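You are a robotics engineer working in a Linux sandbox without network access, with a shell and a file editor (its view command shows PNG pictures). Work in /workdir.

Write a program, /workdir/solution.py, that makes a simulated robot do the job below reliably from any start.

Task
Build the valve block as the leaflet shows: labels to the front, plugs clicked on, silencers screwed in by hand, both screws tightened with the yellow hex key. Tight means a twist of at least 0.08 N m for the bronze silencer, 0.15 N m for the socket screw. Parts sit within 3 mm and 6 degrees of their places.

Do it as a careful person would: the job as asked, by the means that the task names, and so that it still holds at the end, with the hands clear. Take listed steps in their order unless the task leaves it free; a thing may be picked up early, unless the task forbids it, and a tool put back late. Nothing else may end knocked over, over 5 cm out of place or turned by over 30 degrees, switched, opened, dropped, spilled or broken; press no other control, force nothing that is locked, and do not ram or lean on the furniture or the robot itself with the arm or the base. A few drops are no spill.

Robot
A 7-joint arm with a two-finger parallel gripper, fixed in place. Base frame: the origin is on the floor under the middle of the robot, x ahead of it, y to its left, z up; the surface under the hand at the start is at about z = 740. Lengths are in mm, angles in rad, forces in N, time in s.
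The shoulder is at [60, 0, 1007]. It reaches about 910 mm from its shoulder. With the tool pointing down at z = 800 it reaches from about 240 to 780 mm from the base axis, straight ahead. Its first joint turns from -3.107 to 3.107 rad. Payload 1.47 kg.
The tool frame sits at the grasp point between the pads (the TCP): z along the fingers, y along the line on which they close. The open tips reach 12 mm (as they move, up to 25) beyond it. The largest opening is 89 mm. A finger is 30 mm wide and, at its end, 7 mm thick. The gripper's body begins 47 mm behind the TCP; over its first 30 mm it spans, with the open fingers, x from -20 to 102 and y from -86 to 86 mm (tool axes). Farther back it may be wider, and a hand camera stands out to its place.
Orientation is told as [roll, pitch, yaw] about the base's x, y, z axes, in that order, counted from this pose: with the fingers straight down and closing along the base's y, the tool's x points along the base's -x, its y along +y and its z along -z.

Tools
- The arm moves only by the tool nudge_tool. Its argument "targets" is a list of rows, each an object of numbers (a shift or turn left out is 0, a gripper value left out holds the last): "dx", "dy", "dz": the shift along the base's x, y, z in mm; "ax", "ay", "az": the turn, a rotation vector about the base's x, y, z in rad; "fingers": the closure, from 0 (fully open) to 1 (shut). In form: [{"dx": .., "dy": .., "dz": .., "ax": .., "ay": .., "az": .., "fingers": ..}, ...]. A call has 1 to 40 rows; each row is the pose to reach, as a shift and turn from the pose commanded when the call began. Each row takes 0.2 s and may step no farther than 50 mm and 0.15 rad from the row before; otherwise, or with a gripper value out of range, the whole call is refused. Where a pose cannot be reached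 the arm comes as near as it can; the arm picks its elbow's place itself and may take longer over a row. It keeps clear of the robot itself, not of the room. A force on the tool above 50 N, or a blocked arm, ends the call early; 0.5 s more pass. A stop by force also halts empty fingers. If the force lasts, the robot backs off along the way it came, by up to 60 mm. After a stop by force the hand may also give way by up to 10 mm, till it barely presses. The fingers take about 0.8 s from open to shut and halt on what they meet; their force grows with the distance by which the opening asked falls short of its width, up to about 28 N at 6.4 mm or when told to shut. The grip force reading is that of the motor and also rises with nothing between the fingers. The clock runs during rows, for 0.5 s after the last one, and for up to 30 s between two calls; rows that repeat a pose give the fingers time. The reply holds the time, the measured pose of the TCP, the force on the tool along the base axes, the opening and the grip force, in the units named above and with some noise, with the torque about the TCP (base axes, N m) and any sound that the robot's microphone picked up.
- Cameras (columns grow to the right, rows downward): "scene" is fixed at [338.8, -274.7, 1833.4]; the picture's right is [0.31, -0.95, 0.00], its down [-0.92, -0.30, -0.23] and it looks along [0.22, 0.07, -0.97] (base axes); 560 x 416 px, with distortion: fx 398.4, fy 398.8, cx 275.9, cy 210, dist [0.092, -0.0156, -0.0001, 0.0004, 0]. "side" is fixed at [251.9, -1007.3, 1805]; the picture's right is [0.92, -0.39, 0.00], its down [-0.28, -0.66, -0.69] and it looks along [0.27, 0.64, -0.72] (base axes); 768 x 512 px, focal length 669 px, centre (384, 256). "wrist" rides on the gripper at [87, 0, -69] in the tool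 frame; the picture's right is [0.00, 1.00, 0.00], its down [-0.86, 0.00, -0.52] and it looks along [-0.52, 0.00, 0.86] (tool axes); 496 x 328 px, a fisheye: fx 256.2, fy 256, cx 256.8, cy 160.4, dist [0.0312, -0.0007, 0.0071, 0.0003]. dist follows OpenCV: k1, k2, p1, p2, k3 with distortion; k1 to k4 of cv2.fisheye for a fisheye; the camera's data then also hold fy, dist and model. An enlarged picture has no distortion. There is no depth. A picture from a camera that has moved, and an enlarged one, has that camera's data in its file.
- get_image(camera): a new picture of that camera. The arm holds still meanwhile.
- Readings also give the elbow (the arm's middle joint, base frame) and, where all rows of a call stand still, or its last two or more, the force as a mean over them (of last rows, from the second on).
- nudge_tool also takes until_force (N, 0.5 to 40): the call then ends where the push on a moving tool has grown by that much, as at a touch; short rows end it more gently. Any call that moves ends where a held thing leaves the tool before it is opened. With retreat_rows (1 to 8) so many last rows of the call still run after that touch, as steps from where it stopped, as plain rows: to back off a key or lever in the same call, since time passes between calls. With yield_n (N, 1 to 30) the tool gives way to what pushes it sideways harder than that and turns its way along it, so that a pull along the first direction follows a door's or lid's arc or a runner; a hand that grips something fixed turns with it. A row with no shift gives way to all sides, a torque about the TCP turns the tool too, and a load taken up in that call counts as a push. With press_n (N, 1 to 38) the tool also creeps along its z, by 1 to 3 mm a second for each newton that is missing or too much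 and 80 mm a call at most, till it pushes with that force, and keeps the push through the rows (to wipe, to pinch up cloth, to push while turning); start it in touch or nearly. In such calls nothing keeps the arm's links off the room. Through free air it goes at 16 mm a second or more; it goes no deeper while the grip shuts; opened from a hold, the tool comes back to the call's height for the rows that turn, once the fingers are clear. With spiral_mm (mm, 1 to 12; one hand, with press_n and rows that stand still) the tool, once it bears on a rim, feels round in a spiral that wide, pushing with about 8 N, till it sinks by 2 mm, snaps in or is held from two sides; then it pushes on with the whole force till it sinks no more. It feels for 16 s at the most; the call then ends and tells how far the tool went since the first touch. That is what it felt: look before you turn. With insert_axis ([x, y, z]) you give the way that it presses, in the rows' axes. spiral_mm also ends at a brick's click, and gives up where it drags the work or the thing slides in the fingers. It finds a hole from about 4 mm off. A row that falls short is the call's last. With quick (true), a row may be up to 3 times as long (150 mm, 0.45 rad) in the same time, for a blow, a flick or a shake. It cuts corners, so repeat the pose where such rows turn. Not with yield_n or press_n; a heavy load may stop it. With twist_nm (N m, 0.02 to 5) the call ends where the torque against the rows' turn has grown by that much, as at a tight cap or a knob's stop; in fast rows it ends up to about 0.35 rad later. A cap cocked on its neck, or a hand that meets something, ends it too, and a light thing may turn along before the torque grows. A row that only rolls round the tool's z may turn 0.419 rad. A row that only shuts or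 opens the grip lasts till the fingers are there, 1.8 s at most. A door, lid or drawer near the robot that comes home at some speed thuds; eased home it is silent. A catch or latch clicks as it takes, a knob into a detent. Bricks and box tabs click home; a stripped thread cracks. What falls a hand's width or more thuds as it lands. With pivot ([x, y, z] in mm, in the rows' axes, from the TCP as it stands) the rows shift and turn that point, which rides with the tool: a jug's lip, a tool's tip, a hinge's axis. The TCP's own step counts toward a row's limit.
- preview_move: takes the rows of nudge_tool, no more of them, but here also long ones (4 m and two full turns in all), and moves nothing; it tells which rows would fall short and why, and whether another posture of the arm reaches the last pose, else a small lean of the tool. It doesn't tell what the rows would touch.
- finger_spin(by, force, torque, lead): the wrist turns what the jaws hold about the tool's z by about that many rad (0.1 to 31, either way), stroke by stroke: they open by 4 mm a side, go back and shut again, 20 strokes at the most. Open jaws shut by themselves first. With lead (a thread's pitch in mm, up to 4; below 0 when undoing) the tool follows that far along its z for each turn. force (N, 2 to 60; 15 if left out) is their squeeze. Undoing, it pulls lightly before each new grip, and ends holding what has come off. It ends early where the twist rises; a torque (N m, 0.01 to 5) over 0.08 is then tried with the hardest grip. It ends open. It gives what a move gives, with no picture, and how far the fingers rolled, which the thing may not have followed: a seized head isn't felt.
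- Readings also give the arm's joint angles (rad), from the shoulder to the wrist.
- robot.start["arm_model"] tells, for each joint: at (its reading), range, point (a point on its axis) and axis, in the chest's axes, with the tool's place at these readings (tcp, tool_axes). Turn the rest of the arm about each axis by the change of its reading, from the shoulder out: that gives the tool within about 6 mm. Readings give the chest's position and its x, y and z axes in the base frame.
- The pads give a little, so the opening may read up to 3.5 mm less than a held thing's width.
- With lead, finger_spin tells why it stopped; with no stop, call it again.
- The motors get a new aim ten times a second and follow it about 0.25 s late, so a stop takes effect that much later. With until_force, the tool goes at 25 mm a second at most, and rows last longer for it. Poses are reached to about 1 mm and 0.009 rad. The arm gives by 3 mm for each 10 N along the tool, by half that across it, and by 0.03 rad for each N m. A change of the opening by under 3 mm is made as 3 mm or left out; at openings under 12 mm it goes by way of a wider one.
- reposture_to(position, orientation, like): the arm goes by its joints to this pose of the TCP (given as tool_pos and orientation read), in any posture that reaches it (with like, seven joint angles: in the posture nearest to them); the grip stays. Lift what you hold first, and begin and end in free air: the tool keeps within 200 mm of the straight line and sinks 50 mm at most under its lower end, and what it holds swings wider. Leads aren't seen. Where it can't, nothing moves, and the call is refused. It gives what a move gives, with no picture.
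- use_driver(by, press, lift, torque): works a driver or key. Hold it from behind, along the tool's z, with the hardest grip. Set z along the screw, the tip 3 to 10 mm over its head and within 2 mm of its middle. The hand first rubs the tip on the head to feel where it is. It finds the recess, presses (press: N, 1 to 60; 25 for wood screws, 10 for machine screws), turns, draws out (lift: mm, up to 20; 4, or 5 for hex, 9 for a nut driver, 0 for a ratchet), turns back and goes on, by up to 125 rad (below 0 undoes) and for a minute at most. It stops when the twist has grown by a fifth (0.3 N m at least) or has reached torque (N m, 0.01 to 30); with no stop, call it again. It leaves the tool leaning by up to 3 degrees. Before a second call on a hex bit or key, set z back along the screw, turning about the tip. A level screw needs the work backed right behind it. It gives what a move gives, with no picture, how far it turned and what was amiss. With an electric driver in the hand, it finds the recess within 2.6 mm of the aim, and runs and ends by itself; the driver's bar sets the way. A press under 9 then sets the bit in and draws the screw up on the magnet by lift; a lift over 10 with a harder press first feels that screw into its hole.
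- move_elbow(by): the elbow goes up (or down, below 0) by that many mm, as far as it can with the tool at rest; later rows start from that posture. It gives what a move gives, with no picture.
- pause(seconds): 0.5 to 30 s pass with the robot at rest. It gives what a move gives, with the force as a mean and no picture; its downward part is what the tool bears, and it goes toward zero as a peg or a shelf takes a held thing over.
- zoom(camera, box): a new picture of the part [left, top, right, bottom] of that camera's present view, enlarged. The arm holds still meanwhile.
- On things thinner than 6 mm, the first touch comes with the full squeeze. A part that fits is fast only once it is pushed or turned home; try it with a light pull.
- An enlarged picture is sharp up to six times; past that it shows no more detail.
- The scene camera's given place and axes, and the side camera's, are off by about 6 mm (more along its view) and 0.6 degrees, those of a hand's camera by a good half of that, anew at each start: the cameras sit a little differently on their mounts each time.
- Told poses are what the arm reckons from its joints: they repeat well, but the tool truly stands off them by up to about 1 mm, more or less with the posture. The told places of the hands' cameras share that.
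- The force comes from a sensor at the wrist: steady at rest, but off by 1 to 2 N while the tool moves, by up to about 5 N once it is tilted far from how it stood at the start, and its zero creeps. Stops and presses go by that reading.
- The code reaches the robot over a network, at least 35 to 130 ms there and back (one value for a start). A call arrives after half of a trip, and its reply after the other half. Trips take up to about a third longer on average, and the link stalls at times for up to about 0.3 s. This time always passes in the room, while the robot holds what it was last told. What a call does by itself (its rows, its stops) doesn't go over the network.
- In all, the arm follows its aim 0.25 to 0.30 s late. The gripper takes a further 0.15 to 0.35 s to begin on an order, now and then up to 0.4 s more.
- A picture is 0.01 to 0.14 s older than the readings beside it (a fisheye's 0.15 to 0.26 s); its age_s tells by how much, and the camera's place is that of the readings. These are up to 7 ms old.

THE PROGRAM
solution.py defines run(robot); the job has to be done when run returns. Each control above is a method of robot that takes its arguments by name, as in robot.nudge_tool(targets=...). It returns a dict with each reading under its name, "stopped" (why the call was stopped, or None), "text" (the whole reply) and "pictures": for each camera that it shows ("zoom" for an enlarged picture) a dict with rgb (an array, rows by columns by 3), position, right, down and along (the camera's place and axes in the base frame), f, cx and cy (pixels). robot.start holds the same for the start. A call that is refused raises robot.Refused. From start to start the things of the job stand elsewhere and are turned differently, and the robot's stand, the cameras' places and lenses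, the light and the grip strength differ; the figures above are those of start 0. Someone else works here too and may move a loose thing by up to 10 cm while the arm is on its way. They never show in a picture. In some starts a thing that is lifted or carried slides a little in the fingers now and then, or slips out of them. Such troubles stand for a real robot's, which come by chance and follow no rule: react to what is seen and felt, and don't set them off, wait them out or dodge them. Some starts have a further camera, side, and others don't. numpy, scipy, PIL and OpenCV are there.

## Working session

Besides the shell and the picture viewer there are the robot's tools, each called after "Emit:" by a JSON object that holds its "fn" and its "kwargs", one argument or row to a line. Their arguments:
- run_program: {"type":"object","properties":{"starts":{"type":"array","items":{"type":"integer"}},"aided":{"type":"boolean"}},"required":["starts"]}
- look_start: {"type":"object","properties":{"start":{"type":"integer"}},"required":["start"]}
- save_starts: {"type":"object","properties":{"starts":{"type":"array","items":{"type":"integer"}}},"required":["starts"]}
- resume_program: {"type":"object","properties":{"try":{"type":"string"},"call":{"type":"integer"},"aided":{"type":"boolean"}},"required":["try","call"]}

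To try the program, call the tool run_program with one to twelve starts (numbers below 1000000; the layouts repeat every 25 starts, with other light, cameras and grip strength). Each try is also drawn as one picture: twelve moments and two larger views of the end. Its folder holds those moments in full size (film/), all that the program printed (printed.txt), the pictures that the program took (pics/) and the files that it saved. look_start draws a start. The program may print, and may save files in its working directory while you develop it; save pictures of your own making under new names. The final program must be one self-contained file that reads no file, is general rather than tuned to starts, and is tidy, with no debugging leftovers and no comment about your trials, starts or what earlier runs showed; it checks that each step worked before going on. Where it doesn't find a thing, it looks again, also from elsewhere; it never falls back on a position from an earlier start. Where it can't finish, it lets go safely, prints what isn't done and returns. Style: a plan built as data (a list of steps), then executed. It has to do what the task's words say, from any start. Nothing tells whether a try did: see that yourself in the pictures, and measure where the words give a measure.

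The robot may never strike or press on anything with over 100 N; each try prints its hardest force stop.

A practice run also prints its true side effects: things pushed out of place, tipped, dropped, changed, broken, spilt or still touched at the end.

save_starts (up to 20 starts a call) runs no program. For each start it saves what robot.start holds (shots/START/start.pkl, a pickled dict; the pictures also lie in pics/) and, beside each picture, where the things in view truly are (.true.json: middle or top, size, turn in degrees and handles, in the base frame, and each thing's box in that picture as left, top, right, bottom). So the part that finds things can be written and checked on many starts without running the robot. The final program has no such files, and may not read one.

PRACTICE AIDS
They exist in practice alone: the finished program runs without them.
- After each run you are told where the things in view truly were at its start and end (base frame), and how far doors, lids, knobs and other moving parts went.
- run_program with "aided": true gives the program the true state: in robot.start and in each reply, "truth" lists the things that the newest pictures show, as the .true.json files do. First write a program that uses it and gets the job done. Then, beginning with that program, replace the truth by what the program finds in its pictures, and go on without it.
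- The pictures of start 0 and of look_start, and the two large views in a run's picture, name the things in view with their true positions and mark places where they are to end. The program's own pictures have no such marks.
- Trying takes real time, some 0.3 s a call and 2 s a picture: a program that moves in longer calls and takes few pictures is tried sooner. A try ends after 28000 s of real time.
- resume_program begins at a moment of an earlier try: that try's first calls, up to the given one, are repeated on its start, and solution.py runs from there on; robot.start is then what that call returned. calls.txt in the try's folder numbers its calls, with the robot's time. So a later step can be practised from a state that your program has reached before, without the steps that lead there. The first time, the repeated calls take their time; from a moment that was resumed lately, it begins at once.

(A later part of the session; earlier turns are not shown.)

Emit:
{"fn": "run_program", "kwargs": {
  "starts": [202,206,210,211,225,203,204,207,208,209,217,218]
}}

```text
start 202: the program ran to its end; ended at 1304 s after 719 calls; force stops 0; side effects: none; picture: runs/039_start202/film.png
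truly, at the start (base frame, mm): air valve middle [683.0, 392.0, 760.0], turned -85.0 degrees; air valve middle [688.0, 276.0, 760.0], turned -123.0 degrees; air valve middle [739.0, 182.0, 760.0], turned -49.0 degrees; blanking block middle [566.0, 467.0, 757.0], turned 120.0 degrees; clamp bar middle [415.0, -136.0, 747.0], turned 30.0 degrees; indicator plug middle [525.0, 206.0, 749.0], turned 28.0 degrees; indicator plug middle [666.0, 221.0, 753.0], turned -99.0 degrees; indicator plug middle [501.0, 127.0, 753.0], turned -98.0 degrees; bronze silencer middle [578.0, -191.0, 778.0], turned -77.0 degrees; socket screw middle [597.0, -273.0, 761.0], turned -77.0 degrees; bronze silencer middle [588.0, -232.0, 778.0], turned -77.0 degrees; socket screw middle [606.0, -314.0, 761.0], turned -77.0 degrees
truly, at the end (base frame, mm): air valve middle [640.0, 4.0, 796.0], turned -90.0 degrees; air valve middle [640.0, 37.0, 796.0], turned -90.0 degrees; air valve middle [640.0, 69.0, 796.0], turned -90.0 degrees; blanking block middle [640.0, -28.0, 793.0], turned -90.0 degrees; clamp bar middle [627.0, 20.0, 817.0], turned 90.0 degrees; indicator plug middle [654.0, 4.0, 823.0], turned 90.0 degrees; indicator plug middle [654.0, 37.0, 823.0], turned -90.0 degrees; indicator plug middle [654.0, 69.0, 823.0], turned -90.0 degrees; bronze silencer middle [658.0, 122.0, 789.0], turned -78.0 degrees; socket screw middle [628.0, 98.0, 819.0], turned -11.0 degrees; bronze silencer middle [658.0, -82.0, 789.0], turned -19.0 degrees; socket screw middle [628.0, -58.0, 820.0], turned -61.0 degrees; t-handle hex key middle [695.0, -214.0, 801.0], turned -111.0 degrees; key holder middle [696.0, -216.0, 766.0], turned -111.0 degrees; parts holder middle [592.0, -253.0,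 753.0], turned -77.0 degrees; leaflet middle [898.0, -67.0, 873.0], turned -86.0 degrees
[222] put the blanking block on station 4: the blanking block is not where it was
[719] done

start 206: the program ran to its end; ended at 1250 s after 700 calls; force stops 0; side effects: none; picture: runs/039_start206/film.png
truly, at the start (base frame, mm): air valve middle [658.0, 229.0, 760.0], turned -126.0 degrees; air valve middle [658.0, 172.0, 760.0], turned -97.0 degrees; air valve middle [732.0, 95.0, 760.0], turned -88.0 degrees; blanking block middle [609.0, 337.0, 757.0], turned 27.0 degrees; clamp bar middle [439.0, -105.0, 747.0], turned -47.0 degrees; indicator plug middle [505.0, 100.0, 749.0], turned 108.0 degrees; indicator plug middle [571.0, 131.0, 749.0], turned -17.0 degrees; indicator plug middle [470.0, 5.0, 753.0], turned -103.0 degrees; bronze silencer middle [511.0, -330.0, 778.0], turned -118.0 degrees; socket screw middle [472.0, -404.0, 761.0], turned -118.0 degrees; bronze silencer middle [491.0, -367.0, 778.0], turned -118.0 degrees; socket screw middle [452.0, -441.0, 761.0], turned -118.0 degrees
truly, at the end (base frame, mm): air valve middle [641.0, -145.0, 796.0], turned -90.0 degrees; air valve middle [640.0, -113.0, 796.0], turned -90.0 degrees; air valve middle [640.0, -82.0, 796.0], turned -90.0 degrees; blanking block middle [640.0, -178.0, 793.0], turned -90.0 degrees; clamp bar middle [627.0, -130.0, 817.0], turned -90.0 degrees; indicator plug middle [655.0, -145.0, 823.0], turned -90.0 degrees; indicator plug middle [654.0, -113.0, 823.0], turned 90.0 degrees; indicator plug middle [654.0, -82.0, 823.0], turned -90.0 degrees; bronze silencer middle [658.0, -28.0, 789.0], turned -111.0 degrees; socket screw middle [628.0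, -52.0, 819.0], turned -12.0 degrees; bronze silencer middle [658.0, -232.0, 789.0], turned -82.0 degrees; socket screw middle [628.0, -208.0, 820.0], turned -40.0 degrees; t-handle hex key middle [614.0, -344.0, 801.0], turned -126.0 degrees
[700] done

start 210: the program ran to its end; ended at 1519 s after 696 calls; force stops 0; side effects: none; picture: runs/039_start210/film.png
truly, at the start (base frame, mm): air valve middle [800.0, 184.0, 760.0], turned -112.0 degrees; air valve middle [786.0, 33.0, 760.0], turned -127.0 degrees; air valve middle [687.0, 127.0, 760.0], turned 121.0 degrees; blanking block middle [688.0, 257.0, 757.0], turned -97.0 degrees; clamp bar middle [430.0, -113.0, 747.0], turned 132.0 degrees; indicator plug middle [686.0, 212.0, 753.0], turned -67.0 degrees; indicator plug middle [654.0, 68.0, 749.0], turned -147.0 degrees; indicator plug middle [726.0, 48.0, 753.0], turned -67.0 degrees; bronze silencer middle [498.0, -326.0, 778.0], turned -74.0 degrees; socket screw middle [522.0, -407.0, 761.0], turned -74.0 degrees; bronze silencer middle [510.0, -366.0, 778.0], turned -74.0 degrees; socket screw middle [534.0, -447.0, 761.0], turned -74.0 degrees; t-handle hex key middle [625.0, -403.0, 801.0], turned -126.0 degrees; parts holder middle [516.0, -387.0, 753.0], turned -74.0 degrees; key holder middle [625.0, -403.0, 766.0], turned -126.0 degrees
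truly, at the end (base frame, mm): air valve middle [640.0, -146.0, 796.0], turned -90.0 degrees; air valve middle [640.0, -114.0, 796.0], turned -90.0 degrees; air valve middle [640.0, -82.0, 796.0], turned -90.0 degrees; blanking block middle [640.0, -178.0, 793.0], turned -90.0 degrees; clamp bar middle [629.0, -131.0, 817.0], turned -90.0 degrees; indicator plug middle [654.0, -146.0, 823.0], turned -90.0 degrees; indicator plug middle [654.0, -114.0, 823.0], turned 90.0 degrees; indicator plug middle [654.0, -82.0, 823.0], turned 90.0 degrees; bronze silencer middle [658.0, -28.0, 789.0], turned -68.0 degrees; socket screw middle [628.0, -52.0, 820.0], turned -74.0 degrees; bronze silencer middle [658.0, -232.0, 789.0], turned 3.0 degrees; socket screw middle [638.0, -466.0, 745.0], turned -105.0 degrees
[217] put a valve on station 3: the valve slipped out of the fingers
[273] put the blanking block on station 4: there is no clear way for the hand
[344] put a plug on valve 2: the plug slipped out of the fingers
[439] lay the clamp bar on its posts: the clamp bar slipped out of the fingers
[569] start the right screw in its post: the screw slipped out of the fingers
[576] start the right screw in its post: the screw is not where it was
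[604] start the right screw in its post: there is no way to get at the screw
[606] start the right screw in its post: there is no way to get at the screw
[608] start the right screw in its post: there is no way to get at the screw
[635] start the right screw in its post: the screw is not where it was
[650] start the right screw in its post: the screw is not where it was
[677] start the right screw in its post: there is no way to get at the screw
[688] start the right screw in its post: there is no way to get at the screw
[694] start the right screw in its post: there is no way to get at the screw
[696] Not done from step 18 start the right screw in its post

start 211: the program ran to its end; ended at 1203 s after 685 calls; force stops 0; side effects: none; picture: runs/039_start211/film.png
truly, at the start (base frame, mm): air valve middle [800.0, 235.0, 760.0], turned -104.0 degrees; air valve middle [666.0, 238.0, 760.0], turned -94.0 degrees; air valve middle [695.0, 161.0, 760.0], turned -57.0 degrees; blanking block middle [538.0, 389.0, 757.0], turned 62.0 degrees; clamp bar middle [415.0, -46.0, 747.0], turned 122.0 degrees; indicator plug middle [503.0, 135.0, 749.0], turned 144.0 degrees; indicator plug middle [504.0, 196.0, 753.0], turned -74.0 degrees; indicator plug middle [560.0, 111.0, 753.0], turned -66.0 degrees; bronze silencer middle [528.0, -201.0, 778.0], turned -56.0 degrees; socket screw middle [576.0, -270.0, 761.0], turned -56.0 degrees; bronze silencer middle [552.0, -235.0, 778.0], turned -56.0 degrees; socket screw middle [599.0, -305.0, 761.0], turned -56.0 degrees; parts holder middle [564.0, -253.0, 753.0], turned -56.0 degrees
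truly, at the end (base frame, mm): air valve middle [640.0, -96.0, 796.0], turned -90.0 degrees; air valve middle [641.0, -64.0, 796.0], turned -90.0 degrees; air valve middle [640.0, -31.0, 796.0], turned -90.0 degrees; blanking block middle [640.0, -128.0, 793.0], turned -90.0 degrees; clamp bar middle [627.0, -80.0, 817.0], turned 90.0 degrees; indicator plug middle [654.0, -64.0, 823.0], turned 90.0 degrees; indicator plug middle [654.0, -96.0, 823.0], turned -90.0 degrees; indicator plug middle [654.0, -31.0, 823.0], turned -90.0 degrees; bronze silencer middle [658.0, 22.0, 789.0], turned -59.0 degrees; socket screw middle [628.0, -2.0, 819.0], turned -24.0 degrees; bronze silencer middle [658.0, -182.0, 789.0], turned -15.0 degrees; socket screw middle [628.0, -158.0, 820.0], turned -92.0 degrees; parts holder middle [564.0, -253.0, 753.0], turned -56.0 degrees; leaflet middle [896.0, -40.0, 873.0], turned -85.0 degrees
[685] done

start 225: the program ran to its end; ended at 1282 s after 712 calls; force stops 0; side effects: none; picture: runs/039_start225/film.png
truly, at the start (base frame, mm): air valve middle [752.0, 190.0, 760.0], turned -117.0 degrees; air valve middle [770.0, 118.0, 760.0], turned -109.0 degrees; air valve middle [658.0, 73.0, 760.0], turned -76.0 degrees; blanking block middle [676.0, 314.0, 757.0], turned 173.0 degrees; clamp bar middle [390.0, -218.0, 747.0], turned 39.0 degrees; indicator plug middle [536.0, 89.0, 749.0], turned 167.0 degrees; indicator plug middle [698.0, 125.0, 753.0], turned -64.0 degrees; indicator plug middle [645.0, 9.0, 753.0], turned -99.0 degrees; bronze silencer middle [554.0, -422.0, 778.0], turned -101.0 degrees; socket screw middle [538.0, -505.0, 761.0], turned -101.0 degrees; bronze silencer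 middle [546.0, -464.0, 778.0], turned -101.0 degrees; socket screw middle [530.0, -546.0, 761.0], turned -101.0 degrees
truly, at the end (base frame, mm): air valve middle [640.0, -196.0, 796.0], turned -90.0 degrees; air valve middle [640.0, -164.0, 796.0], turned -89.0 degrees; air valve middle [640.0, -132.0, 796.0], turned -89.0 degrees; blanking block middle [640.0, -228.0, 793.0], turned -90.0 degrees; clamp bar middle [627.0, -180.0, 817.0], turned 90.0 degrees; indicator plug middle [654.0, -196.0, 823.0], turned 90.0 degrees; indicator plug middle [654.0, -164.0, 823.0], turned -90.0 degrees; indicator plug middle [654.0, -132.0, 823.0], turned 91.0 degrees; bronze silencer middle [658.0, -78.0, 789.0], turned -71.0 degrees; socket screw middle [628.0, -102.0, 819.0], turned -2.0 degrees; bronze silencer middle [658.0, -282.0, 789.0], turned -12.0 degrees; socket screw middle [628.0, -258.0, 820.0], turned -122.0 degrees
[712] done

start 203: the program ran to its end; ended at 1474 s after 824 calls; force stops 0; side effects: none; picture: runs/039_start203/film.png
truly, at the start (base frame, mm): air valve middle [712.0, 274.0, 760.0], turned 81.0 degrees; air valve middle [660.0, 139.0, 760.0], turned -71.0 degrees; air valve middle [721.0, 94.0, 760.0], turned -89.0 degrees; blanking block middle [574.0, 289.0, 757.0], turned -7.0 degrees; clamp bar middle [433.0, -122.0, 747.0], turned 62.0 degrees; indicator plug middle [550.0, 186.0, 753.0], turned -109.0 degrees; indicator plug middle [603.0, 183.0, 753.0], turned -80.0 degrees; indicator plug middle [522.0, -12.0, 749.0], turned -19.0 degrees; bronze silencer middle [523.0, -375.0, 778.0], turned -55.0 degrees; socket screw middle [571.0, -444.0, 761.0], turned -55.0 degrees; bronze silencer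 middle [547.0, -410.0, 778.0], turned -55.0 degrees; socket screw middle [595.0, -479.0, 761.0], turned -55.0 degrees
truly, at the end (base frame, mm): air valve middle [640.0, -146.0, 796.0], turned -90.0 degrees; air valve middle [640.0, -114.0, 796.0], turned -90.0 degrees; air valve middle [640.0, -82.0, 796.0], turned -90.0 degrees; blanking block middle [640.0, -178.0, 793.0], turned -90.0 degrees; clamp bar middle [627.0, -130.0, 817.0], turned 90.0 degrees; indicator plug middle [654.0, -82.0, 823.0], turned -90.0 degrees; indicator plug middle [654.0, -146.0, 823.0], turned -90.0 degrees; indicator plug middle [654.0, -114.0, 823.0], turned 90.0 degrees; bronze silencer middle [658.0, -28.0, 789.0], turned -60.0 degrees; socket screw middle [628.0, -52.0, 819.0], turned 6.0 degrees; bronze silencer middle [658.0, -232.0, 789.0], turned -70.0 degrees; socket screw middle [628.0, -208.0, 820.0], turned -63.0 degrees; leaflet middle [881.0, -19.0, 873.0], turned -91.0 degrees
[616] tighten the right screw with the key: the hex key has slid in the fingers
[655] tighten the right screw with the key: the hex key has slid in the fingers
[663] tighten the right screw with the key: the hex key met something over its seat
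[669] tighten the right screw with the key: the hex key has slid in the fingers
[824] done

start 204: the program ran to its end; ended at 1241 s after 689 calls; force stops 0; side effects: none; picture: runs/039_start204/film.png
truly, at the start (base frame, mm): air valve middle [770.0, 155.0, 760.0], turned -122.0 degrees; air valve middle [742.0, 206.0, 760.0], turned -85.0 degrees; air valve middle [664.0, 128.0, 760.0], turned -83.0 degrees; blanking block middle [522.0, 238.0, 757.0], turned -63.0 degrees; clamp bar middle [452.0, -20.0, 747.0], turned -69.0 degrees; indicator plug middle [540.0, 179.0, 749.0], turned 170.0 degrees; indicator plug middle [613.0, 213.0, 753.0], turned -114.0 degrees; indicator plug middle [699.0, 168.0, 753.0], turned -88.0 degrees; bronze silencer middle [534.0, -212.0, 778.0], turned -55.0 degrees; socket screw middle [582.0, -281.0, 761.0], turned -55.0 degrees; bronze silencer middle [558.0, -247.0, 778.0], turned -55.0 degrees; socket screw middle [606.0, -315.0, 761.0], turned -55.0 degrees
truly, at the end (base frame, mm): air valve middle [640.0, -64.0, 796.0], turned -90.0 degrees; air valve middle [640.0, -96.0, 796.0], turned -90.0 degrees; air valve middle [640.0, -32.0, 796.0], turned -90.0 degrees; blanking block middle [640.0, -128.0, 793.0], turned -90.0 degrees; clamp bar middle [627.0, -80.0, 817.0], turned -90.0 degrees; indicator plug middle [654.0, -64.0, 823.0], turned 90.0 degrees; indicator plug middle [654.0, -32.0, 823.0], turned -90.0 degrees; indicator plug middle [654.0, -96.0, 823.0], turned -90.0 degrees; bronze silencer middle [658.0, 22.0, 789.0], turned -54.0 degrees; socket screw middle [628.0, -2.0, 819.0], turned -19.0 degrees; bronze silencer middle [658.0, -182.0, 789.0], turned -5.0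 degrees; socket screw middle [628.0, -158.0, 820.0], turned -103.0 degrees; t-handle hex key middle [712.0, -273.0, 801.0], turned -69.0 degrees; parts holder middle [570.0, -264.0, 753.0], turned -55.0 degrees; key holder middle [711.0, -273.0, 766.0], turned -69.0 degrees
[265] put a plug on valve 1: the fingers did not find the plug as it was seen
[333] put a plug on valve 3: the plug is not where it was
[689] done

start 207: the program ran to its end; ended at 1244 s after 676 calls; force stops 0; side effects: none; picture: runs/039_start207/film.png
truly, at the start (base frame, mm): air valve middle [657.0, 337.0, 760.0], turned -96.0 degrees; air valve middle [700.0, 290.0, 760.0], turned -89.0 degrees; air valve middle [670.0, 212.0, 760.0], turned 32.0 degrees; blanking block middle [645.0, 456.0, 757.0], turned 89.0 degrees; clamp bar middle [463.0, 30.0, 747.0], turned 44.0 degrees; indicator plug middle [728.0, 358.0, 753.0], turned -61.0 degrees; indicator plug middle [468.0, 165.0, 753.0], turned -83.0 degrees; indicator plug middle [548.0, 163.0, 753.0], turned -99.0 degrees; bronze silencer middle [484.0, -172.0, 778.0], turned -75.0 degrees; socket screw middle [505.0, -254.0, 761.0], turned -75.0 degrees; bronze silencer middle [495.0, -213.0, 778.0], turned -75.0 degrees; socket screw middle [516.0, -294.0, 761.0], turned -75.0 degrees; t-handle hex key middle [629.0, -183.0, 801.0], turned -104.0 degrees; parts holder middle [500.0, -233.0, 753.0], turned -75.0 degrees; key holder middle [629.0, -183.0, 766.0], turned -104.0 degrees
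truly, at the end (base frame, mm): air valve middle [640.0, 4.0, 796.0], turned -90.0 degrees; air valve middle [640.0, 36.0, 796.0], turned -90.0 degrees; air valve middle [640.0, 68.0, 796.0], turned -89.0 degrees; blanking block middle [640.0, -28.0, 793.0], turned -90.0 degrees; clamp bar middle [627.0, 20.0, 817.0], turned -90.0 degrees; indicator plug middle [654.0, 4.0, 823.0], turned -90.0 degrees; indicator plug middle [654.0, 36.0, 823.0], turned -90.0 degrees; indicator plug middle [654.0, 68.0, 823.0], turned -89.0 degrees; bronze silencer middle [658.0, 122.0, 789.0], turned -67.0 degrees; socket screw middle [628.0, 98.0, 819.0], turned -50.0 degrees; bronze silencer middle [658.0, -82.0, 789.0], turned -81.0 degrees; socket screw middle [628.0, -58.0, 820.0], turned -89.0 degrees; t-handle hex key middle [627.0, -182.0, 801.0], turned -104.0 degrees; key holder middle [629.0, -183.0, 766.0], turned -104.0 degrees; parts holder middle [500.0, -233.0, 753.0], turned -75.0 degrees
[288] put a plug on valve 2: the plug is not where it was
[365] lay the clamp bar on its posts: the clamp bar slipped out of the fingers
[676] done

start 208: the program ran to its end; ended at 1353 s after 705 calls; force stops 0; side effects: none; picture: runs/039_start208/film.png
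truly, at the start (base frame, mm): air valve middle [716.0, 288.0, 760.0], turned 124.0 degrees; air valve middle [791.0, 197.0, 760.0], turned -74.0 degrees; air valve middle [781.0, 122.0, 760.0], turned -99.0 degrees; blanking block middle [637.0, 380.0, 757.0], turned 146.0 degrees; clamp bar middle [432.0, -32.0, 747.0], turned 40.0 degrees; indicator plug middle [531.0, 207.0, 753.0], turned -106.0 degrees; indicator plug middle [509.0, 98.0, 753.0], turned -76.0 degrees; indicator plug middle [585.0, 136.0, 753.0], turned -94.0 degrees; bronze silencer middle [603.0, -321.0, 778.0], turned -106.0 degrees; socket screw middle [579.0, -401.0, 761.0], turned -106.0 degrees; bronze silencer middle [591.0, -361.0, 778.0], turned -106.0 degrees; socket screw middle [567.0, -442.0, 761.0], turned -106.0 degrees
truly, at the end (base frame, mm): air valve middle [640.0, -32.0, 796.0], turned -90.0 degrees; air valve middle [640.0, -96.0, 796.0], turned -90.0 degrees; air valve middle [640.0, -64.0, 796.0], turned -90.0 degrees; blanking block middle [640.0, -128.0, 793.0], turned -90.0 degrees; clamp bar middle [627.0, -80.0, 817.0], turned 90.0 degrees; indicator plug middle [654.0, -32.0, 823.0], turned -90.0 degrees; indicator plug middle [654.0, -96.0, 823.0], turned -90.0 degrees; indicator plug middle [654.0, -64.0, 823.0], turned 90.0 degrees; bronze silencer middle [658.0, 22.0, 789.0], turned -99.0 degrees; socket screw middle [628.0, -158.0, 820.0], turned 93.0 degrees; bronze silencer middle [658.0, -182.0, 789.0], turned -76.0 degrees; socket screw middle [628.0, -2.0, 819.0], turned 148.0 degrees; t-handle hex key middle [711.0, -306.0, 801.0], turned -96.0 degrees
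[413] start the left screw in its post: the screw met something over its seat
[418] start the left screw in its post: the screw met something over its seat
[705] done

start 209: the program ran to its end; ended at 3972 s after 1641 calls; force stops 0; side effects: vb key on the floor; picture: runs/039_start209/film.png
truly, at the start (base frame, mm): air valve middle [757.0, 340.0, 760.0], turned -74.0 degrees; air valve middle [695.0, 270.0, 760.0], turned -113.0 degrees; air valve middle [723.0, 169.0, 760.0], turned -91.0 degrees; blanking block middle [670.0, 368.0, 757.0], turned -9.0 degrees; clamp bar middle [482.0, 246.0, 747.0], turned -139.0 degrees; indicator plug middle [592.0, 292.0, 753.0], turned -93.0 degrees; indicator plug middle [634.0, 228.0, 753.0], turned -58.0 degrees; indicator plug middle [501.0, 81.0, 753.0], turned -115.0 degrees; bronze silencer middle [537.0, -258.0, 778.0], turned -55.0 degrees; socket screw middle [585.0, -326.0, 761.0], turned -55.0 degrees; bronze silencer middle [561.0, -292.0, 778.0], turned -55.0 degrees; socket screw middle [609.0, -361.0, 761.0], turned -55.0 degrees
truly, at the end (base frame, mm): air valve middle [640.0, -46.0, 796.0], turned -90.0 degrees; air valve middle [640.0, -13.0, 796.0], turned -91.0 degrees; air valve middle [640.0, 18.0, 796.0], turned -90.0 degrees; blanking block middle [640.0, -78.0, 793.0], turned -90.0 degrees; clamp bar middle [627.0, -30.0, 817.0], turned 90.0 degrees; indicator plug middle [654.0, -46.0, 823.0], turned 90.0 degrees; indicator plug middle [654.0, -14.0, 823.0], turned -91.0 degrees; indicator plug middle [654.0, 18.0, 823.0], turned -90.0 degrees; bronze silencer middle [658.0, 72.0, 789.0], turned -55.0 degrees; socket screw middle [628.0, 48.0, 819.0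], turned -16.0 degrees; bronze silencer middle [658.0, -132.0, 789.0], turned -8.0 degrees; socket screw middle [628.0, -108.0, 820.0], turned 10.0 degrees; key holder middle [725.0, -220.0, 766.0], turned -106.0 degrees; parts holder middle [573.0, -309.0, 753.0], turned -55.0 degrees; leaflet middle [900.0, 58.0, 873.0], turned -97.0 degrees
[247] put the blanking block on station 4: the blanking block slipped out of the fingers
[606] tighten the right screw with the key: the hex key slipped out of the fingers
[1002] tighten the right screw with the key: the hex key has slid in the fingers
[1134] put the key back: no sure way to pick the hex key was found
[1207] put the key back: no sure way to pick the hex key was found
[1279] put the key back: no sure way to pick the hex key was found
[1328] put the key back: no hex key is to be seen
[1412] put the key back: no sure way to pick the hex key was found
[1418] put the key back: the hex key is not where it was
[1510] put the key back: no hex key is to be seen
[1553] put the key back: no hex key is to be seen
[1596] put the key back: no hex key is to be seen
[1639] put the key back: no hex key is to be seen
[1641] Not done from step 22 put the key back

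start 217: the program ran to its end; ended at 1575 s after 945 calls; force stops 0; side effects: none; picture: runs/039_start217/film.png
truly, at the start (base frame, mm): air valve middle [794.0, 182.0, 760.0], turned 81.0 degrees; air valve middle [705.0, 134.0, 760.0], turned -103.0 degrees; air valve middle [744.0, 30.0, 760.0], turned -86.0 degrees; blanking block middle [625.0, 271.0, 757.0], turned 139.0 degrees; clamp bar middle [394.0, -61.0, 747.0], turned 26.0 degrees; indicator plug middle [498.0, 123.0, 753.0], turned -59.0 degrees; indicator plug middle [638.0, 51.0, 753.0], turned -117.0 degrees; indicator plug middle [638.0, 122.0, 749.0], turned 27.0 degrees; bronze silencer middle [544.0, -351.0, 778.0], turned -100.0 degrees; socket screw middle [529.0, -434.0, 761.0], turned -100.0 degrees; bronze silencer middle [536.0, -392.0, 778.0], turned -100.0 degrees; socket screw middle [522.0, -475.0, 761.0], turned -100.0 degrees
truly, at the end (base frame, mm): air valve middle [641.0, -146.0, 796.0], turned -90.0 degrees; air valve middle [640.0, -114.0, 796.0], turned -90.0 degrees; air valve middle [640.0, -81.0, 796.0], turned -90.0 degrees; blanking block middle [640.0, -178.0, 793.0], turned -90.0 degrees; clamp bar middle [628.0, -130.0, 817.0], turned -90.0 degrees; indicator plug middle [654.0, -81.0, 823.0], turned -90.0 degrees; indicator plug middle [654.0, -114.0, 823.0], turned 90.0 degrees; indicator plug middle [655.0, -146.0, 823.0], turned -90.0 degrees; bronze silencer middle [658.0, -28.0, 789.0], turned -96.0 degrees; socket screw middle [628.0, -52.0, 819.0], turned -11.0 degrees; bronze silencer middle [658.0, -232.0, 789.0], turned -131.0 degrees; socket screw middle [628.0, -208.0, 819.0], turned -141.0 degrees; t-handle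 hex key middle [724.0, -310.0, 801.0], turned -65.0 degrees
[88] screw the left silencer tight by hand: the silencer has stuck short of its seat
[107] screw the left silencer tight by hand: the silencer has stuck short of its seat
[172] screw the left silencer tight by hand: the silencer has stuck short of its seat
[191] screw the left silencer tight by hand: the silencer has stuck short of its seat
[527] lay the clamp bar on its posts: the clamp bar is not on its seat
[818] check the finished block: a plug is not on its seat
[829] check the finished block: a plug is not on its seat
[840] check the finished block: a plug is not on its seat
[851] check the finished block: a plug is not on its seat
[862] check the finished block: a plug is not on its seat
[873] check the finished block: a plug is not on its seat
[884] check the finished block: a plug is not on its seat
[908] check the finished block: a plug is not on its seat
[919] check the finished block: a plug is not on its seat
[943] check the finished block: a plug is not on its seat
[945] Not done from step 23 check the finished block

start 218: the program ran to its end; ended at 1342 s after 691 calls; force stops 0; side effects: none; picture: runs/039_start218/film.png
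truly, at the start (base frame, mm): air valve middle [753.0, 155.0, 760.0], turned -107.0 degrees; air valve middle [740.0, 99.0, 760.0], turned -71.0 degrees; air valve middle [664.0, 69.0, 760.0], turned -85.0 degrees; blanking block middle [602.0, 308.0, 757.0], turned -95.0 degrees; clamp bar middle [463.0, -148.0, 747.0], turned 105.0 degrees; indicator plug middle [672.0, 184.0, 753.0], turned -114.0 degrees; indicator plug middle [687.0, 14.0, 749.0], turned 102.0 degrees; indicator plug middle [484.0, 30.0, 749.0], turned 101.0 degrees; bronze silencer middle [504.0, -340.0, 778.0], turned -124.0 degrees; socket screw middle [457.0, -410.0, 761.0], turned -124.0 degrees; bronze silencer middle [481.0, -375.0, 778.0], turned -124.0 degrees; socket screw middle [433.0, -444.0, 761.0], turned -124.0 degrees
truly, at the end (base frame, mm): air valve middle [640.0, -195.0, 796.0], turned -89.0 degrees; air valve middle [641.0, -164.0, 796.0], turned -90.0 degrees; air valve middle [640.0, -132.0, 796.0], turned -89.0 degrees; blanking block middle [640.0, -228.0, 793.0], turned -90.0 degrees; clamp bar middle [627.0, -180.0, 817.0], turned 90.0 degrees; indicator plug middle [654.0, -131.0, 823.0], turned -90.0 degrees; indicator plug middle [655.0, -164.0, 823.0], turned -90.0 degrees; indicator plug middle [654.0, -195.0, 823.0], turned 90.0 degrees; bronze silencer middle [658.0, -78.0, 789.0], turned -115.0 degrees; socket screw middle [628.0, -102.0, 819.0], turned -39.0 degrees; bronze silencer middle [658.0, -282.0, 789.0], turned -32.0 degrees; socket screw middle [628.0, -258.0, 819.0], turned -148.0 degrees
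[230] put the blanking block on station 4: the blanking block is not where it was
[691] done
```

```bash
cd /workdir; ls; ls runs 2>/dev/null | tail -5; cat dev/L.sh; wc -l src/*.py
```

```text
dev
pics
runs
shots
solution.py
src
start0
view
039_start210
039_start211
039_start217
039_start218
039_start225
L(){ awk -v a=$2 -v b=$3 '$1>=a && $1<=b' runs/$1/log.txt | sed 's/stopped in row [0-9]*: the //; s/force on the tool changed by as much as was asked/F/' | cut -c1-${4:-170}; }
    76 src/a_geom.py
   165 src/b_shape.py
    63 src/c_kin.py
   280 src/d_view.py
    88 src/e_kinds.py
   253 src/f_world.py
    72 src/g_arm.py
   342 src/h_plan.py
   297 src/i_hand.py
   434 src/j_work.py
    41 src/k_run.py
  2111 total
```

```bash
cd /workdir; cat src/i_hand.py src/k_run.py
```

```text
# ---------------------------------------------------------------- looking, moving and picking

CERTAIN = 35.0                  # the lead in merit that a thing's pose must have over any other
WIDE = [115, 0, 399, 220]       # the part of the hand camera's picture that lies in front of the fingers


def lookout(x, y, yaw, lean=0.0):
    return pose((x, y, 1065 + 40 * lean), turn(Y * -lean) @ hand_down(Z, yaw)[:3, :3])


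# Rounds of poses, each of which shows the bench in another way. The first pose faces the leaflet.
ROUNDS = [[lookout(560, 80 * way, -QUARTER * way, 0.8), lookout(562, 270 * way, QUARTER * way),
           lookout(600, 10 * way, QUARTER * way), lookout(562, -250 * way, QUARTER * way),
           lookout(540, -469 * way, QUARTER * way, 0.2)] for way in (1, -1)]
ROUNDS.append([lookout(400, y, math.copysign(QUARTER, y)) for y in (480, 230, 1, -230, -480)])


def squared(frame, hold):
    """A thing's pose in the tool frame once the pads have centred it and set it square between them."""
    axis = frame[:3, :3] @ hold.axis
    frame = swung(frame, carry(frame, hold.heart), np.cross(axis, Y * np.sign(axis[1])))
    return shifted(frame, -Y * carry(frame, hold.heart)[1])


class Hand:
    """Finds things, and picks them up and sets them down. `in_hand` is the held thing's pose in the tool frame."""

    def __init__(self, robot):
        self.arm, self.world = Arm(robot), World()
        self.eye = Eye(robot.start['pictures']['wrist'], self.arm.tool)
        self.hold = self.in_hand = None

    def parts(self, opening):
        """The shapes that ride with the tool, placed in its frame."""
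        load = [Placed(self.world.held.shape, self.in_hand)] if self.world.held else []
        return [Placed(HAND, np.eye(4)), Placed(fingers(round(opening)), np.eye(4)), *load]

    @property
    def held_pose(self):
        return self.arm.tool @ self.in_hand

    def check_grip(self):
        held = self.world.held
        if held and self.arm.opening < self.hold.width - 4.5:
            self.arm.rest()
            if self.arm.opening > 3:        # it hangs by a thinner part
                self.hold, self.in_hand = self.hold._replace(width=self.arm.opening), shifted(self.in_hand, Z * 25)
                self.lower_and_open()
            else:
                held.pose, self.world.held = self.held_pose, None
                self.world.lose(held)
            raise Trouble(f'the {held.kind.name} slipped out of the fingers')

    def move(self, *goals, **options):
        """Goes straight through the goals, where nothing should be in the way."""
        arrived = self.arm.go(*goals, **options)
        self.check_grip()
        if not arrived:
            raise Trouble(f'the hand did not get there: {self.arm.stopped or "it is out of reach"}')

    def rise(self, by=HOVER, **options):
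        goals = (shifted(self.arm.aim, Z * by * share) for share in (1, 0.7, 0.4))
        self.move(next((goal for goal in goals if joints_for(goal, roll_limit=4) is not None), self.arm.aim), **options)

    def travel(self, goal, opening=None):
        """Takes the hand to a pose, over whatever is in the way.

        What it holds upright goes slowly, so that it stays near if it should fall.
        """
        arm, held, room, posture = self.arm, self.world.held, Room(self.world.things), joints_for(goal)
        parts, pace = self.parts(max(arm.opening, opening or 0)), 22 if held else 45
        if posture is None:
            raise Trouble('a pose is out of reach')
        near = np.abs(posture - arm.joints)[[0, 1, 3, 5, 6]].max() < 0.5
        if near and room.clears(between(arm.aim, goal, 15), parts, 6):
            return self.move(goal, step=pace, opening=opening)
        way = route(room, arm.aim, goal, arm.joints, parts)
        if way is None:
            raise Trouble('there is no clear way for the hand')
        if held and max(map(tilt_of, way)) < 0.3:
            return self.move(*way, goal, step=pace)
        if way[0] is not arm.aim:
            self.move(way[0], step=pace)
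        try:
            arrived = arm.reposture(way[-1], joints_for(way[-1]))
        except arm.robot.Refused:
            arrived = self.detour(way[-1])
        self.check_grip()
        if not arrived:
            raise Trouble(f'the hand did not get there: {arm.stopped}')
        return self.move(goal, opening=opening)

    def detour(self, goal):
        """Changes the posture high over the middle of the bench, for a move too wide to be made in one."""
        start, end = joints_for(self.arm.aim, roll_limit=4), joints_for(goal)
        high = joints_for(lookout(520, 0, QUARTER))
        high[[0, 6]] = (start + end)[[0, 6]] / 2
        return self.arm.reposture(tool_at(high), high) and self.arm.reposture(goal, end)

    def picture(self, box):
        picture = self.arm.robot.zoom(camera='wrist', box=box)['pictures']['zoom']
        view = View(picture, self.arm.tool, self.arm.opening, self.eye)
        trace('view', view)  # dev
        return view

    def photo(self, point, radius):
        return self.picture(self.eye.box(carry(invert(self.arm.tool @ self.eye.mount), point), radius))

    def view_from(self, tool):
        self.travel(tool)
        return self.picture(WIDE)

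    def look_at(self, point, radius, distance, side=None):
        room, parts = Room(self.world.things), self.parts(self.arm.opening)
        for farther in (1, 1.3, 1.7):
            for tool in viewpoints(point, distance * farther, side, self.arm.joints):
                if room.for_hand(tool, self.arm.opening) > 18 and room.for_parts(tool, parts) > 18:
                    self.travel(tool)
                    return self.photo(point, radius)
        raise Trouble('there is no room to look from')

    def look_round(self):
        """Finds the manifold and the leaflet, calibrates the camera on the manifold, and then finds the rest."""
        world, views = self.world, []
        world.things = []
        for tools in ROUNDS:
            views += [self.view_from(tool) for tool in tools]
            colour = np.median(np.vstack([view.rgb.reshape(-1, 3) for view in views[1:5]]), axis=0)
            self.eye.cast = (colour / colour[1]).astype(np.float32)
            world.notice(views[-len(tools):], (LEAFLET, MANIFOLD, STAND, KEY), LOOSE)
            if world.of(MANIFOLD) and world.of(LEAFLET):
                break
        else:
            raise Trouble('the manifold or the leaflet is not to be seen')
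        (manifold,), (leaflet,) = world.of(MANIFOLD), world.of(LEAFLET)
        along = heading(manifold.pose[:, 0])
        looks = ((0, 270, 0.6), (50, 190, -0.3), (0, 270, HALF - 0.6), (-50, 190, HALF + 0.3))
        close = [self.look_at(carry(manifold.pose, (x, 0, 0)), far / 2, far, along + side) for x, far, side in looks]
        manifold.pose = right_way_round(manifold, close)
        disagreement = calibrate(self.eye, manifold, close)
        trace('calibrated', disagreement, manifold.pose, self.eye.mount)  # dev
        if disagreement > 1.2:
            raise Trouble('the views of the manifold disagree')
        standing = LEAFLET.standing(leaflet.pose[:3, :3], leaflet.middle, BENCH)
        leaflet.pose, leaflet.fixed = guesses(LEAFLET, [standing], views, (), most=1)[0].pose, True
        world.things = [manifold, leaflet]
        world.review(views)
        self.search(KINDS, ROUNDS[1:2])

    def search(self, kinds, rounds=ROUNDS):
        """Looks for the missing things of these kinds: first where one was lost, then all over the bench."""
        spot, self.world.lost_at = self.world.lost_at, None
        looks = [functools.partial(self.view_from, tool) for tools in rounds for tool in tools]
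        if spot is not None:
            self.world.review([self.look_at(spot, 150, 310, QUARTER)])
            looks.insert(0, functools.partial(self.look_at, spot, 150, 310, -QUARTER))
        for look in looks:
            if not any(map(self.world.lacks, kinds)):
                break
            self.world.review([look()])

    def choose(self, kind, serves):
        """The loose thing of a kind that is easiest to pick, and the pick for it, which may be None."""
        if all(thing.failures >= 3 for thing in self.world.loose(kind)):
            for thing in self.world.loose(kind):
                self.world.doubt(thing)
        if self.world.lost_at is not None or not self.world.loose(kind):
            self.search([kind])
        things = sorted(self.world.loose(kind), key=lambda thing: norm(thing.middle - self.arm.tool[:3, 3]))
        if not things:
            self.world.decoys = []
            raise Trouble(f'no {kind.name} is to be seen')
        plans = [(thing, plan_pick(self.world, thing, serves, self.arm.joints)) for thing in things]
        return min(plans, key=lambda plan: (plan[0].failures, not plan[1], not plan[1] or plan[1].goal is not None))

    def home_in(self, thing, pick, serves):
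        """Looks closely at a thing till its pose is certain, and ends over it with the pick to make."""
        world, side, lead, missed = self.world, None, math.inf, False
        thing.failures += 1     # till it is in the hand
        for _ in range(9):
            if pick and lead >= CERTAIN:
                self.travel(shifted(pick.pose @ pick.grip, Z * HOVER), pick.opening)
                view = self.photo(thing.middle, thing.shape.radius + 22)
            else:
                side = heading(thing.pose[:, 1]) + 0.4 if side is None else side + HALF * 0.8
                view = self.look_at(thing.middle, thing.shape.radius + 22, 130 + thing.shape.radius, side)
            lead = world.examine(thing, view)
            if lead is None and missed:
                (world.lose if thing.views else world.doubt)(thing)
                raise Trouble(f'the {thing.kind.name} is not where it was')
            if lead is None:
                lead, missed = 0, True
                continue
            pick = plan_pick(world, thing, serves, self.arm.joints)
            if lead >= CERTAIN and pick is None:
                self.drag(thing)
            elif lead >= CERTAIN and way_between(shifted(pick.pose @ pick.grip, Z * HOVER), view.tool) < 15:
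                return pick
        raise Trouble(f'no sure way to pick the {thing.kind.name} was found')

    def drag(self, thing):
        """Draws a thing that cannot be picked where it lies into the open, with the shut finger tips on its top."""
        tool, shift = next(drags(thing, Room(self.world.besides(thing)), self.arm.joints), (None, None))
        if tool is None:
            raise Trouble(f'there is no way to get at the {thing.kind.name}')
        trace('drag', thing.kind.name, thing.pose, tool, shift)  # dev
        self.travel(shifted(tool, Z * HOVER), 0)
        if self.arm.go(shifted(tool, Z * 4), step=5, until_force=4) and self.feel_down(9, 4):
            pressing = shifted(self.arm.aim, Z * -2.5)
            self.arm.go(pressing, shifted(pressing, shift), step=4, until_force=30)
            thing.pose, thing.views = shifted(thing.pose, shift), []
        self.rise()

    def take(self, thing, pick):
        """Comes down on a thing, makes sure that it is still there, grips it and lifts it."""
        arm, kind, tool, screens = self.arm, thing.kind, pick.pose @ pick.grip, self.world.besides(thing)
        self.move(shifted(tool, Z * HOVER), opening=pick.opening)
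        there, frame = arm.go(tool, step=5, until_force=4), pick.pose
        view = self.photo(thing.middle, thing.shape.radius + 8)
        hidden = judge(thing.shape, frame, [view], screens).area < 0.35 * judge(thing.shape, frame, [view]).area
        if there and not hidden:
            frame, proof = settle(thing.shape, pick.pose, view, RESTING, screens=screens)
            trace('before closing', proof, kind.gap(frame, pick.pose))  # dev
            there = proof.paint + proof.edges > 1.1 and proof.edges > 0.45 and kind.gap(frame, pick.pose) < 3.5
        if there:
            arm.grip(0)
            there = -4 < arm.opening - pick.hold.width < 1.6
        if not there:
            arm.grip(max(pick.opening, opened(arm.opening)))
            self.move(shifted(arm.aim, Z * (tool[2, 3] + HOVER - arm.aim[2, 3])))
            raise Trouble(f'the fingers did not find the {kind.name} as it was seen')
        self.world.things.remove(thing)
        thing.pose, thing.views, thing.failures = pick.pose, [], 0
        self.world.held, self.hold, self.in_hand = thing, pick.hold, squared(invert(arm.tool) @ frame, pick.hold)
        self.rise()

    def sight_held(self, view, height_known=False):
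        """Corrects the held thing's pose from a view, and gives how far it has slid up or down between the pads."""
        held, frame, screens = self.world.held, view.tool @ self.in_hand, self.world.things
        across = view.tool[:3, 1]
        axes = np.c_[np.cross(across, Z), across, Z]
        slack, about = (2, 0.5, 0.1 if height_known else 0.3, 0.004, 0.02, 0.004), frame[:3, 3]
        if held.kind is KEY:        # little of it shows but its shaft: it is taken only to swing about the pads
            slack, about = (0.02, 0.5, 0.02, 0.004, 0.02, 0.004), carry(frame, self.hold.heart)
        best, proof = settle(held.shape, frame, view, slack, pose(about, axes), screens)
        merit, doubtful = proof.merit + 40, proof.edges < 0.8 and held.kind is not KEY
        for drop, angle in itertools.product((0, 7), (0, -0.15, 0.15)) if doubtful else ():
            start = swung(shifted(frame, Z * -drop), view.tool[:3, 3], across * angle)
            start = slide(held.shape, start, [view], screens, 3, np.roll(axes, 1, axis=1))[0]
            basis = pose(carry(start, self.hold.heart), axes)
            slid, rival = settle(held.shape, start, view, (2, 0.3, 2, 0.03, 0.04, 0.02), basis, screens)
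            if rival.merit - 3 * held.kind.gap(slid, frame) > merit:
                best, merit = slid, rival.merit - 3 * held.kind.gap(slid, frame)
        trace('held', int(merit != proof.merit + 40), twist_of(invert(pose(frame[:3, 3], axes)) @ best @ invert(frame) @ pose(frame[:3, 3], axes)), proof, judge(held.shape, best, [view], screens))  # dev
        self.in_hand = invert(view.tool) @ best
        return abs(best[2, 3] - frame[2, 3])

    def bring(self, frame, **options):
        """Takes the held thing straight to a pose, and makes up for what the arm falls short of it."""
        self.move(frame @ invert(self.in_hand), **options)
        short = (frame - self.held_pose)[:3, 3] * (1, 1, 0)
        if norm(short) > 0.35:
            self.move(shifted(self.arm.aim, short))

    def feel_down(self, depth, force=3.0, step=1.2):
        """Lowers the hand till it bears on something, by a depth at most. Tells whether it does."""
        bears = not self.arm.go(shifted(self.arm.aim, Z * -depth), step=step, until_force=force)
        self.check_grip()
        return bears

    def let_go(self, frame, rise=HOVER):
        """Opens the fingers from a thing that now stands at this pose, and lifts the hand off."""
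        thing, self.world.held = self.world.held, None
        thing.pose, thing.failures = frame, min(thing.failures, 1)
        self.world.things.append(thing)
        self.arm.grip(opened(self.hold.width))
        self.rise(rise)
        return thing

    def set_down(self, goal):
        held = self.world.held
        self.travel(shifted(goal, Z * 30) @ invert(self.in_hand))
        self.sight_held(self.photo(carry(self.held_pose, held.shape.middle), held.shape.radius + 10))
        if self.arm.go(shifted(goal, Z * 5) @ invert(self.in_hand), step=4, until_force=4):
            self.feel_down(12)
        self.check_grip()
        self.let_go(held.kind.standing(goal[:3, :3], carry(self.held_pose, held.kind.heart), BENCH))

    def lower_and_open(self):
        """Lowers the held thing onto a free spot of the bench and lets it lie there as it will."""
        spots = free_spots(Room(self.world.things), self.world.held.kind, self.arm.tool[:3, 3])
        if spots:
            self.travel(hand_down(spots[0] + Z * 160, math.copysign(QUARTER, -self.arm.tool[1, 0])))
        self.feel_down(self.arm.aim[2, 3] - BENCH, 4, 4)
        self.world.lose(self.let_go(self.held_pose))


# ---------------------------------------------------------------- the job

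Step = namedtuple('Step', 'words skill details')
PLAN = [Step('find the parts', Fitter.look_round, ())]
for end, port in zip(('left', 'right'), PORTS):
    PLAN += [Step(f'start the {end} silencer in its port', Fitter.mount, (SILENCER, (*port, 0))),
             Step(f'screw the {end} silencer tight by hand', Fitter.turn_by_hand, (SILENCER, (*port, 0), 0))]
for number, x in enumerate(STATIONS[:3], 1):
    PLAN += [Step(f'put a valve on station {number}', Fitter.mount, (VALVE, (x, 0, 0)))]
PLAN += [Step('put the blanking block on station 4', Fitter.mount, (BLANK, (STATIONS[3], 0, 0)))]
for number, x in enumerate(STATIONS[:3], 1):
    PLAN += [Step(f'put a plug on valve {number}', Fitter.mount, (PLUG, (x, 14, 34))),
             Step(f'see that plug {number} has clicked on', Fitter.press_home, (PLUG, (x, 14, 34)))]
PLAN += [Step('lay the clamp bar on its posts', Fitter.mount, (BAR, (0, -12, 34)))]
for end, post in zip(('left', 'right'), POSTS):
    PLAN += [Step(f'start the {end} screw in its post', Fitter.mount, (SCREW, (*post, BAR_TOP))),
             Step(f'run the {end} screw down', Fitter.turn_by_hand, (SCREW, (*post, BAR_TOP), 1.0))]
for end, post in zip(('left', 'right'), POSTS):
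    PLAN += [Step(f'tighten the {end} screw with the key', Fitter.tighten_with_key, (SCREW, (*post, BAR_TOP)))]
PLAN += [Step('put the key back', Fitter.return_key, ()), Step('check the finished block', Fitter.inspect, ())]
ATTEMPTS = 10


def carry_out(fitter, step):
    for _ in range(ATTEMPTS):
        try:
            step.skill(fitter, *step.details)
            return True
        except (Trouble, fitter.arm.robot.Refused) as trouble:
            print(f'{step.words}: {trouble}')
    return False


def run(robot):
    fitter = Fitter(robot)
    for number, step in enumerate(PLAN):
        if not carry_out(fitter, step):
            fitter.leave()
            print('Not done:', '; '.join(rest.words for rest in PLAN[number:]))
            return
    print('The valve block is built.')
```

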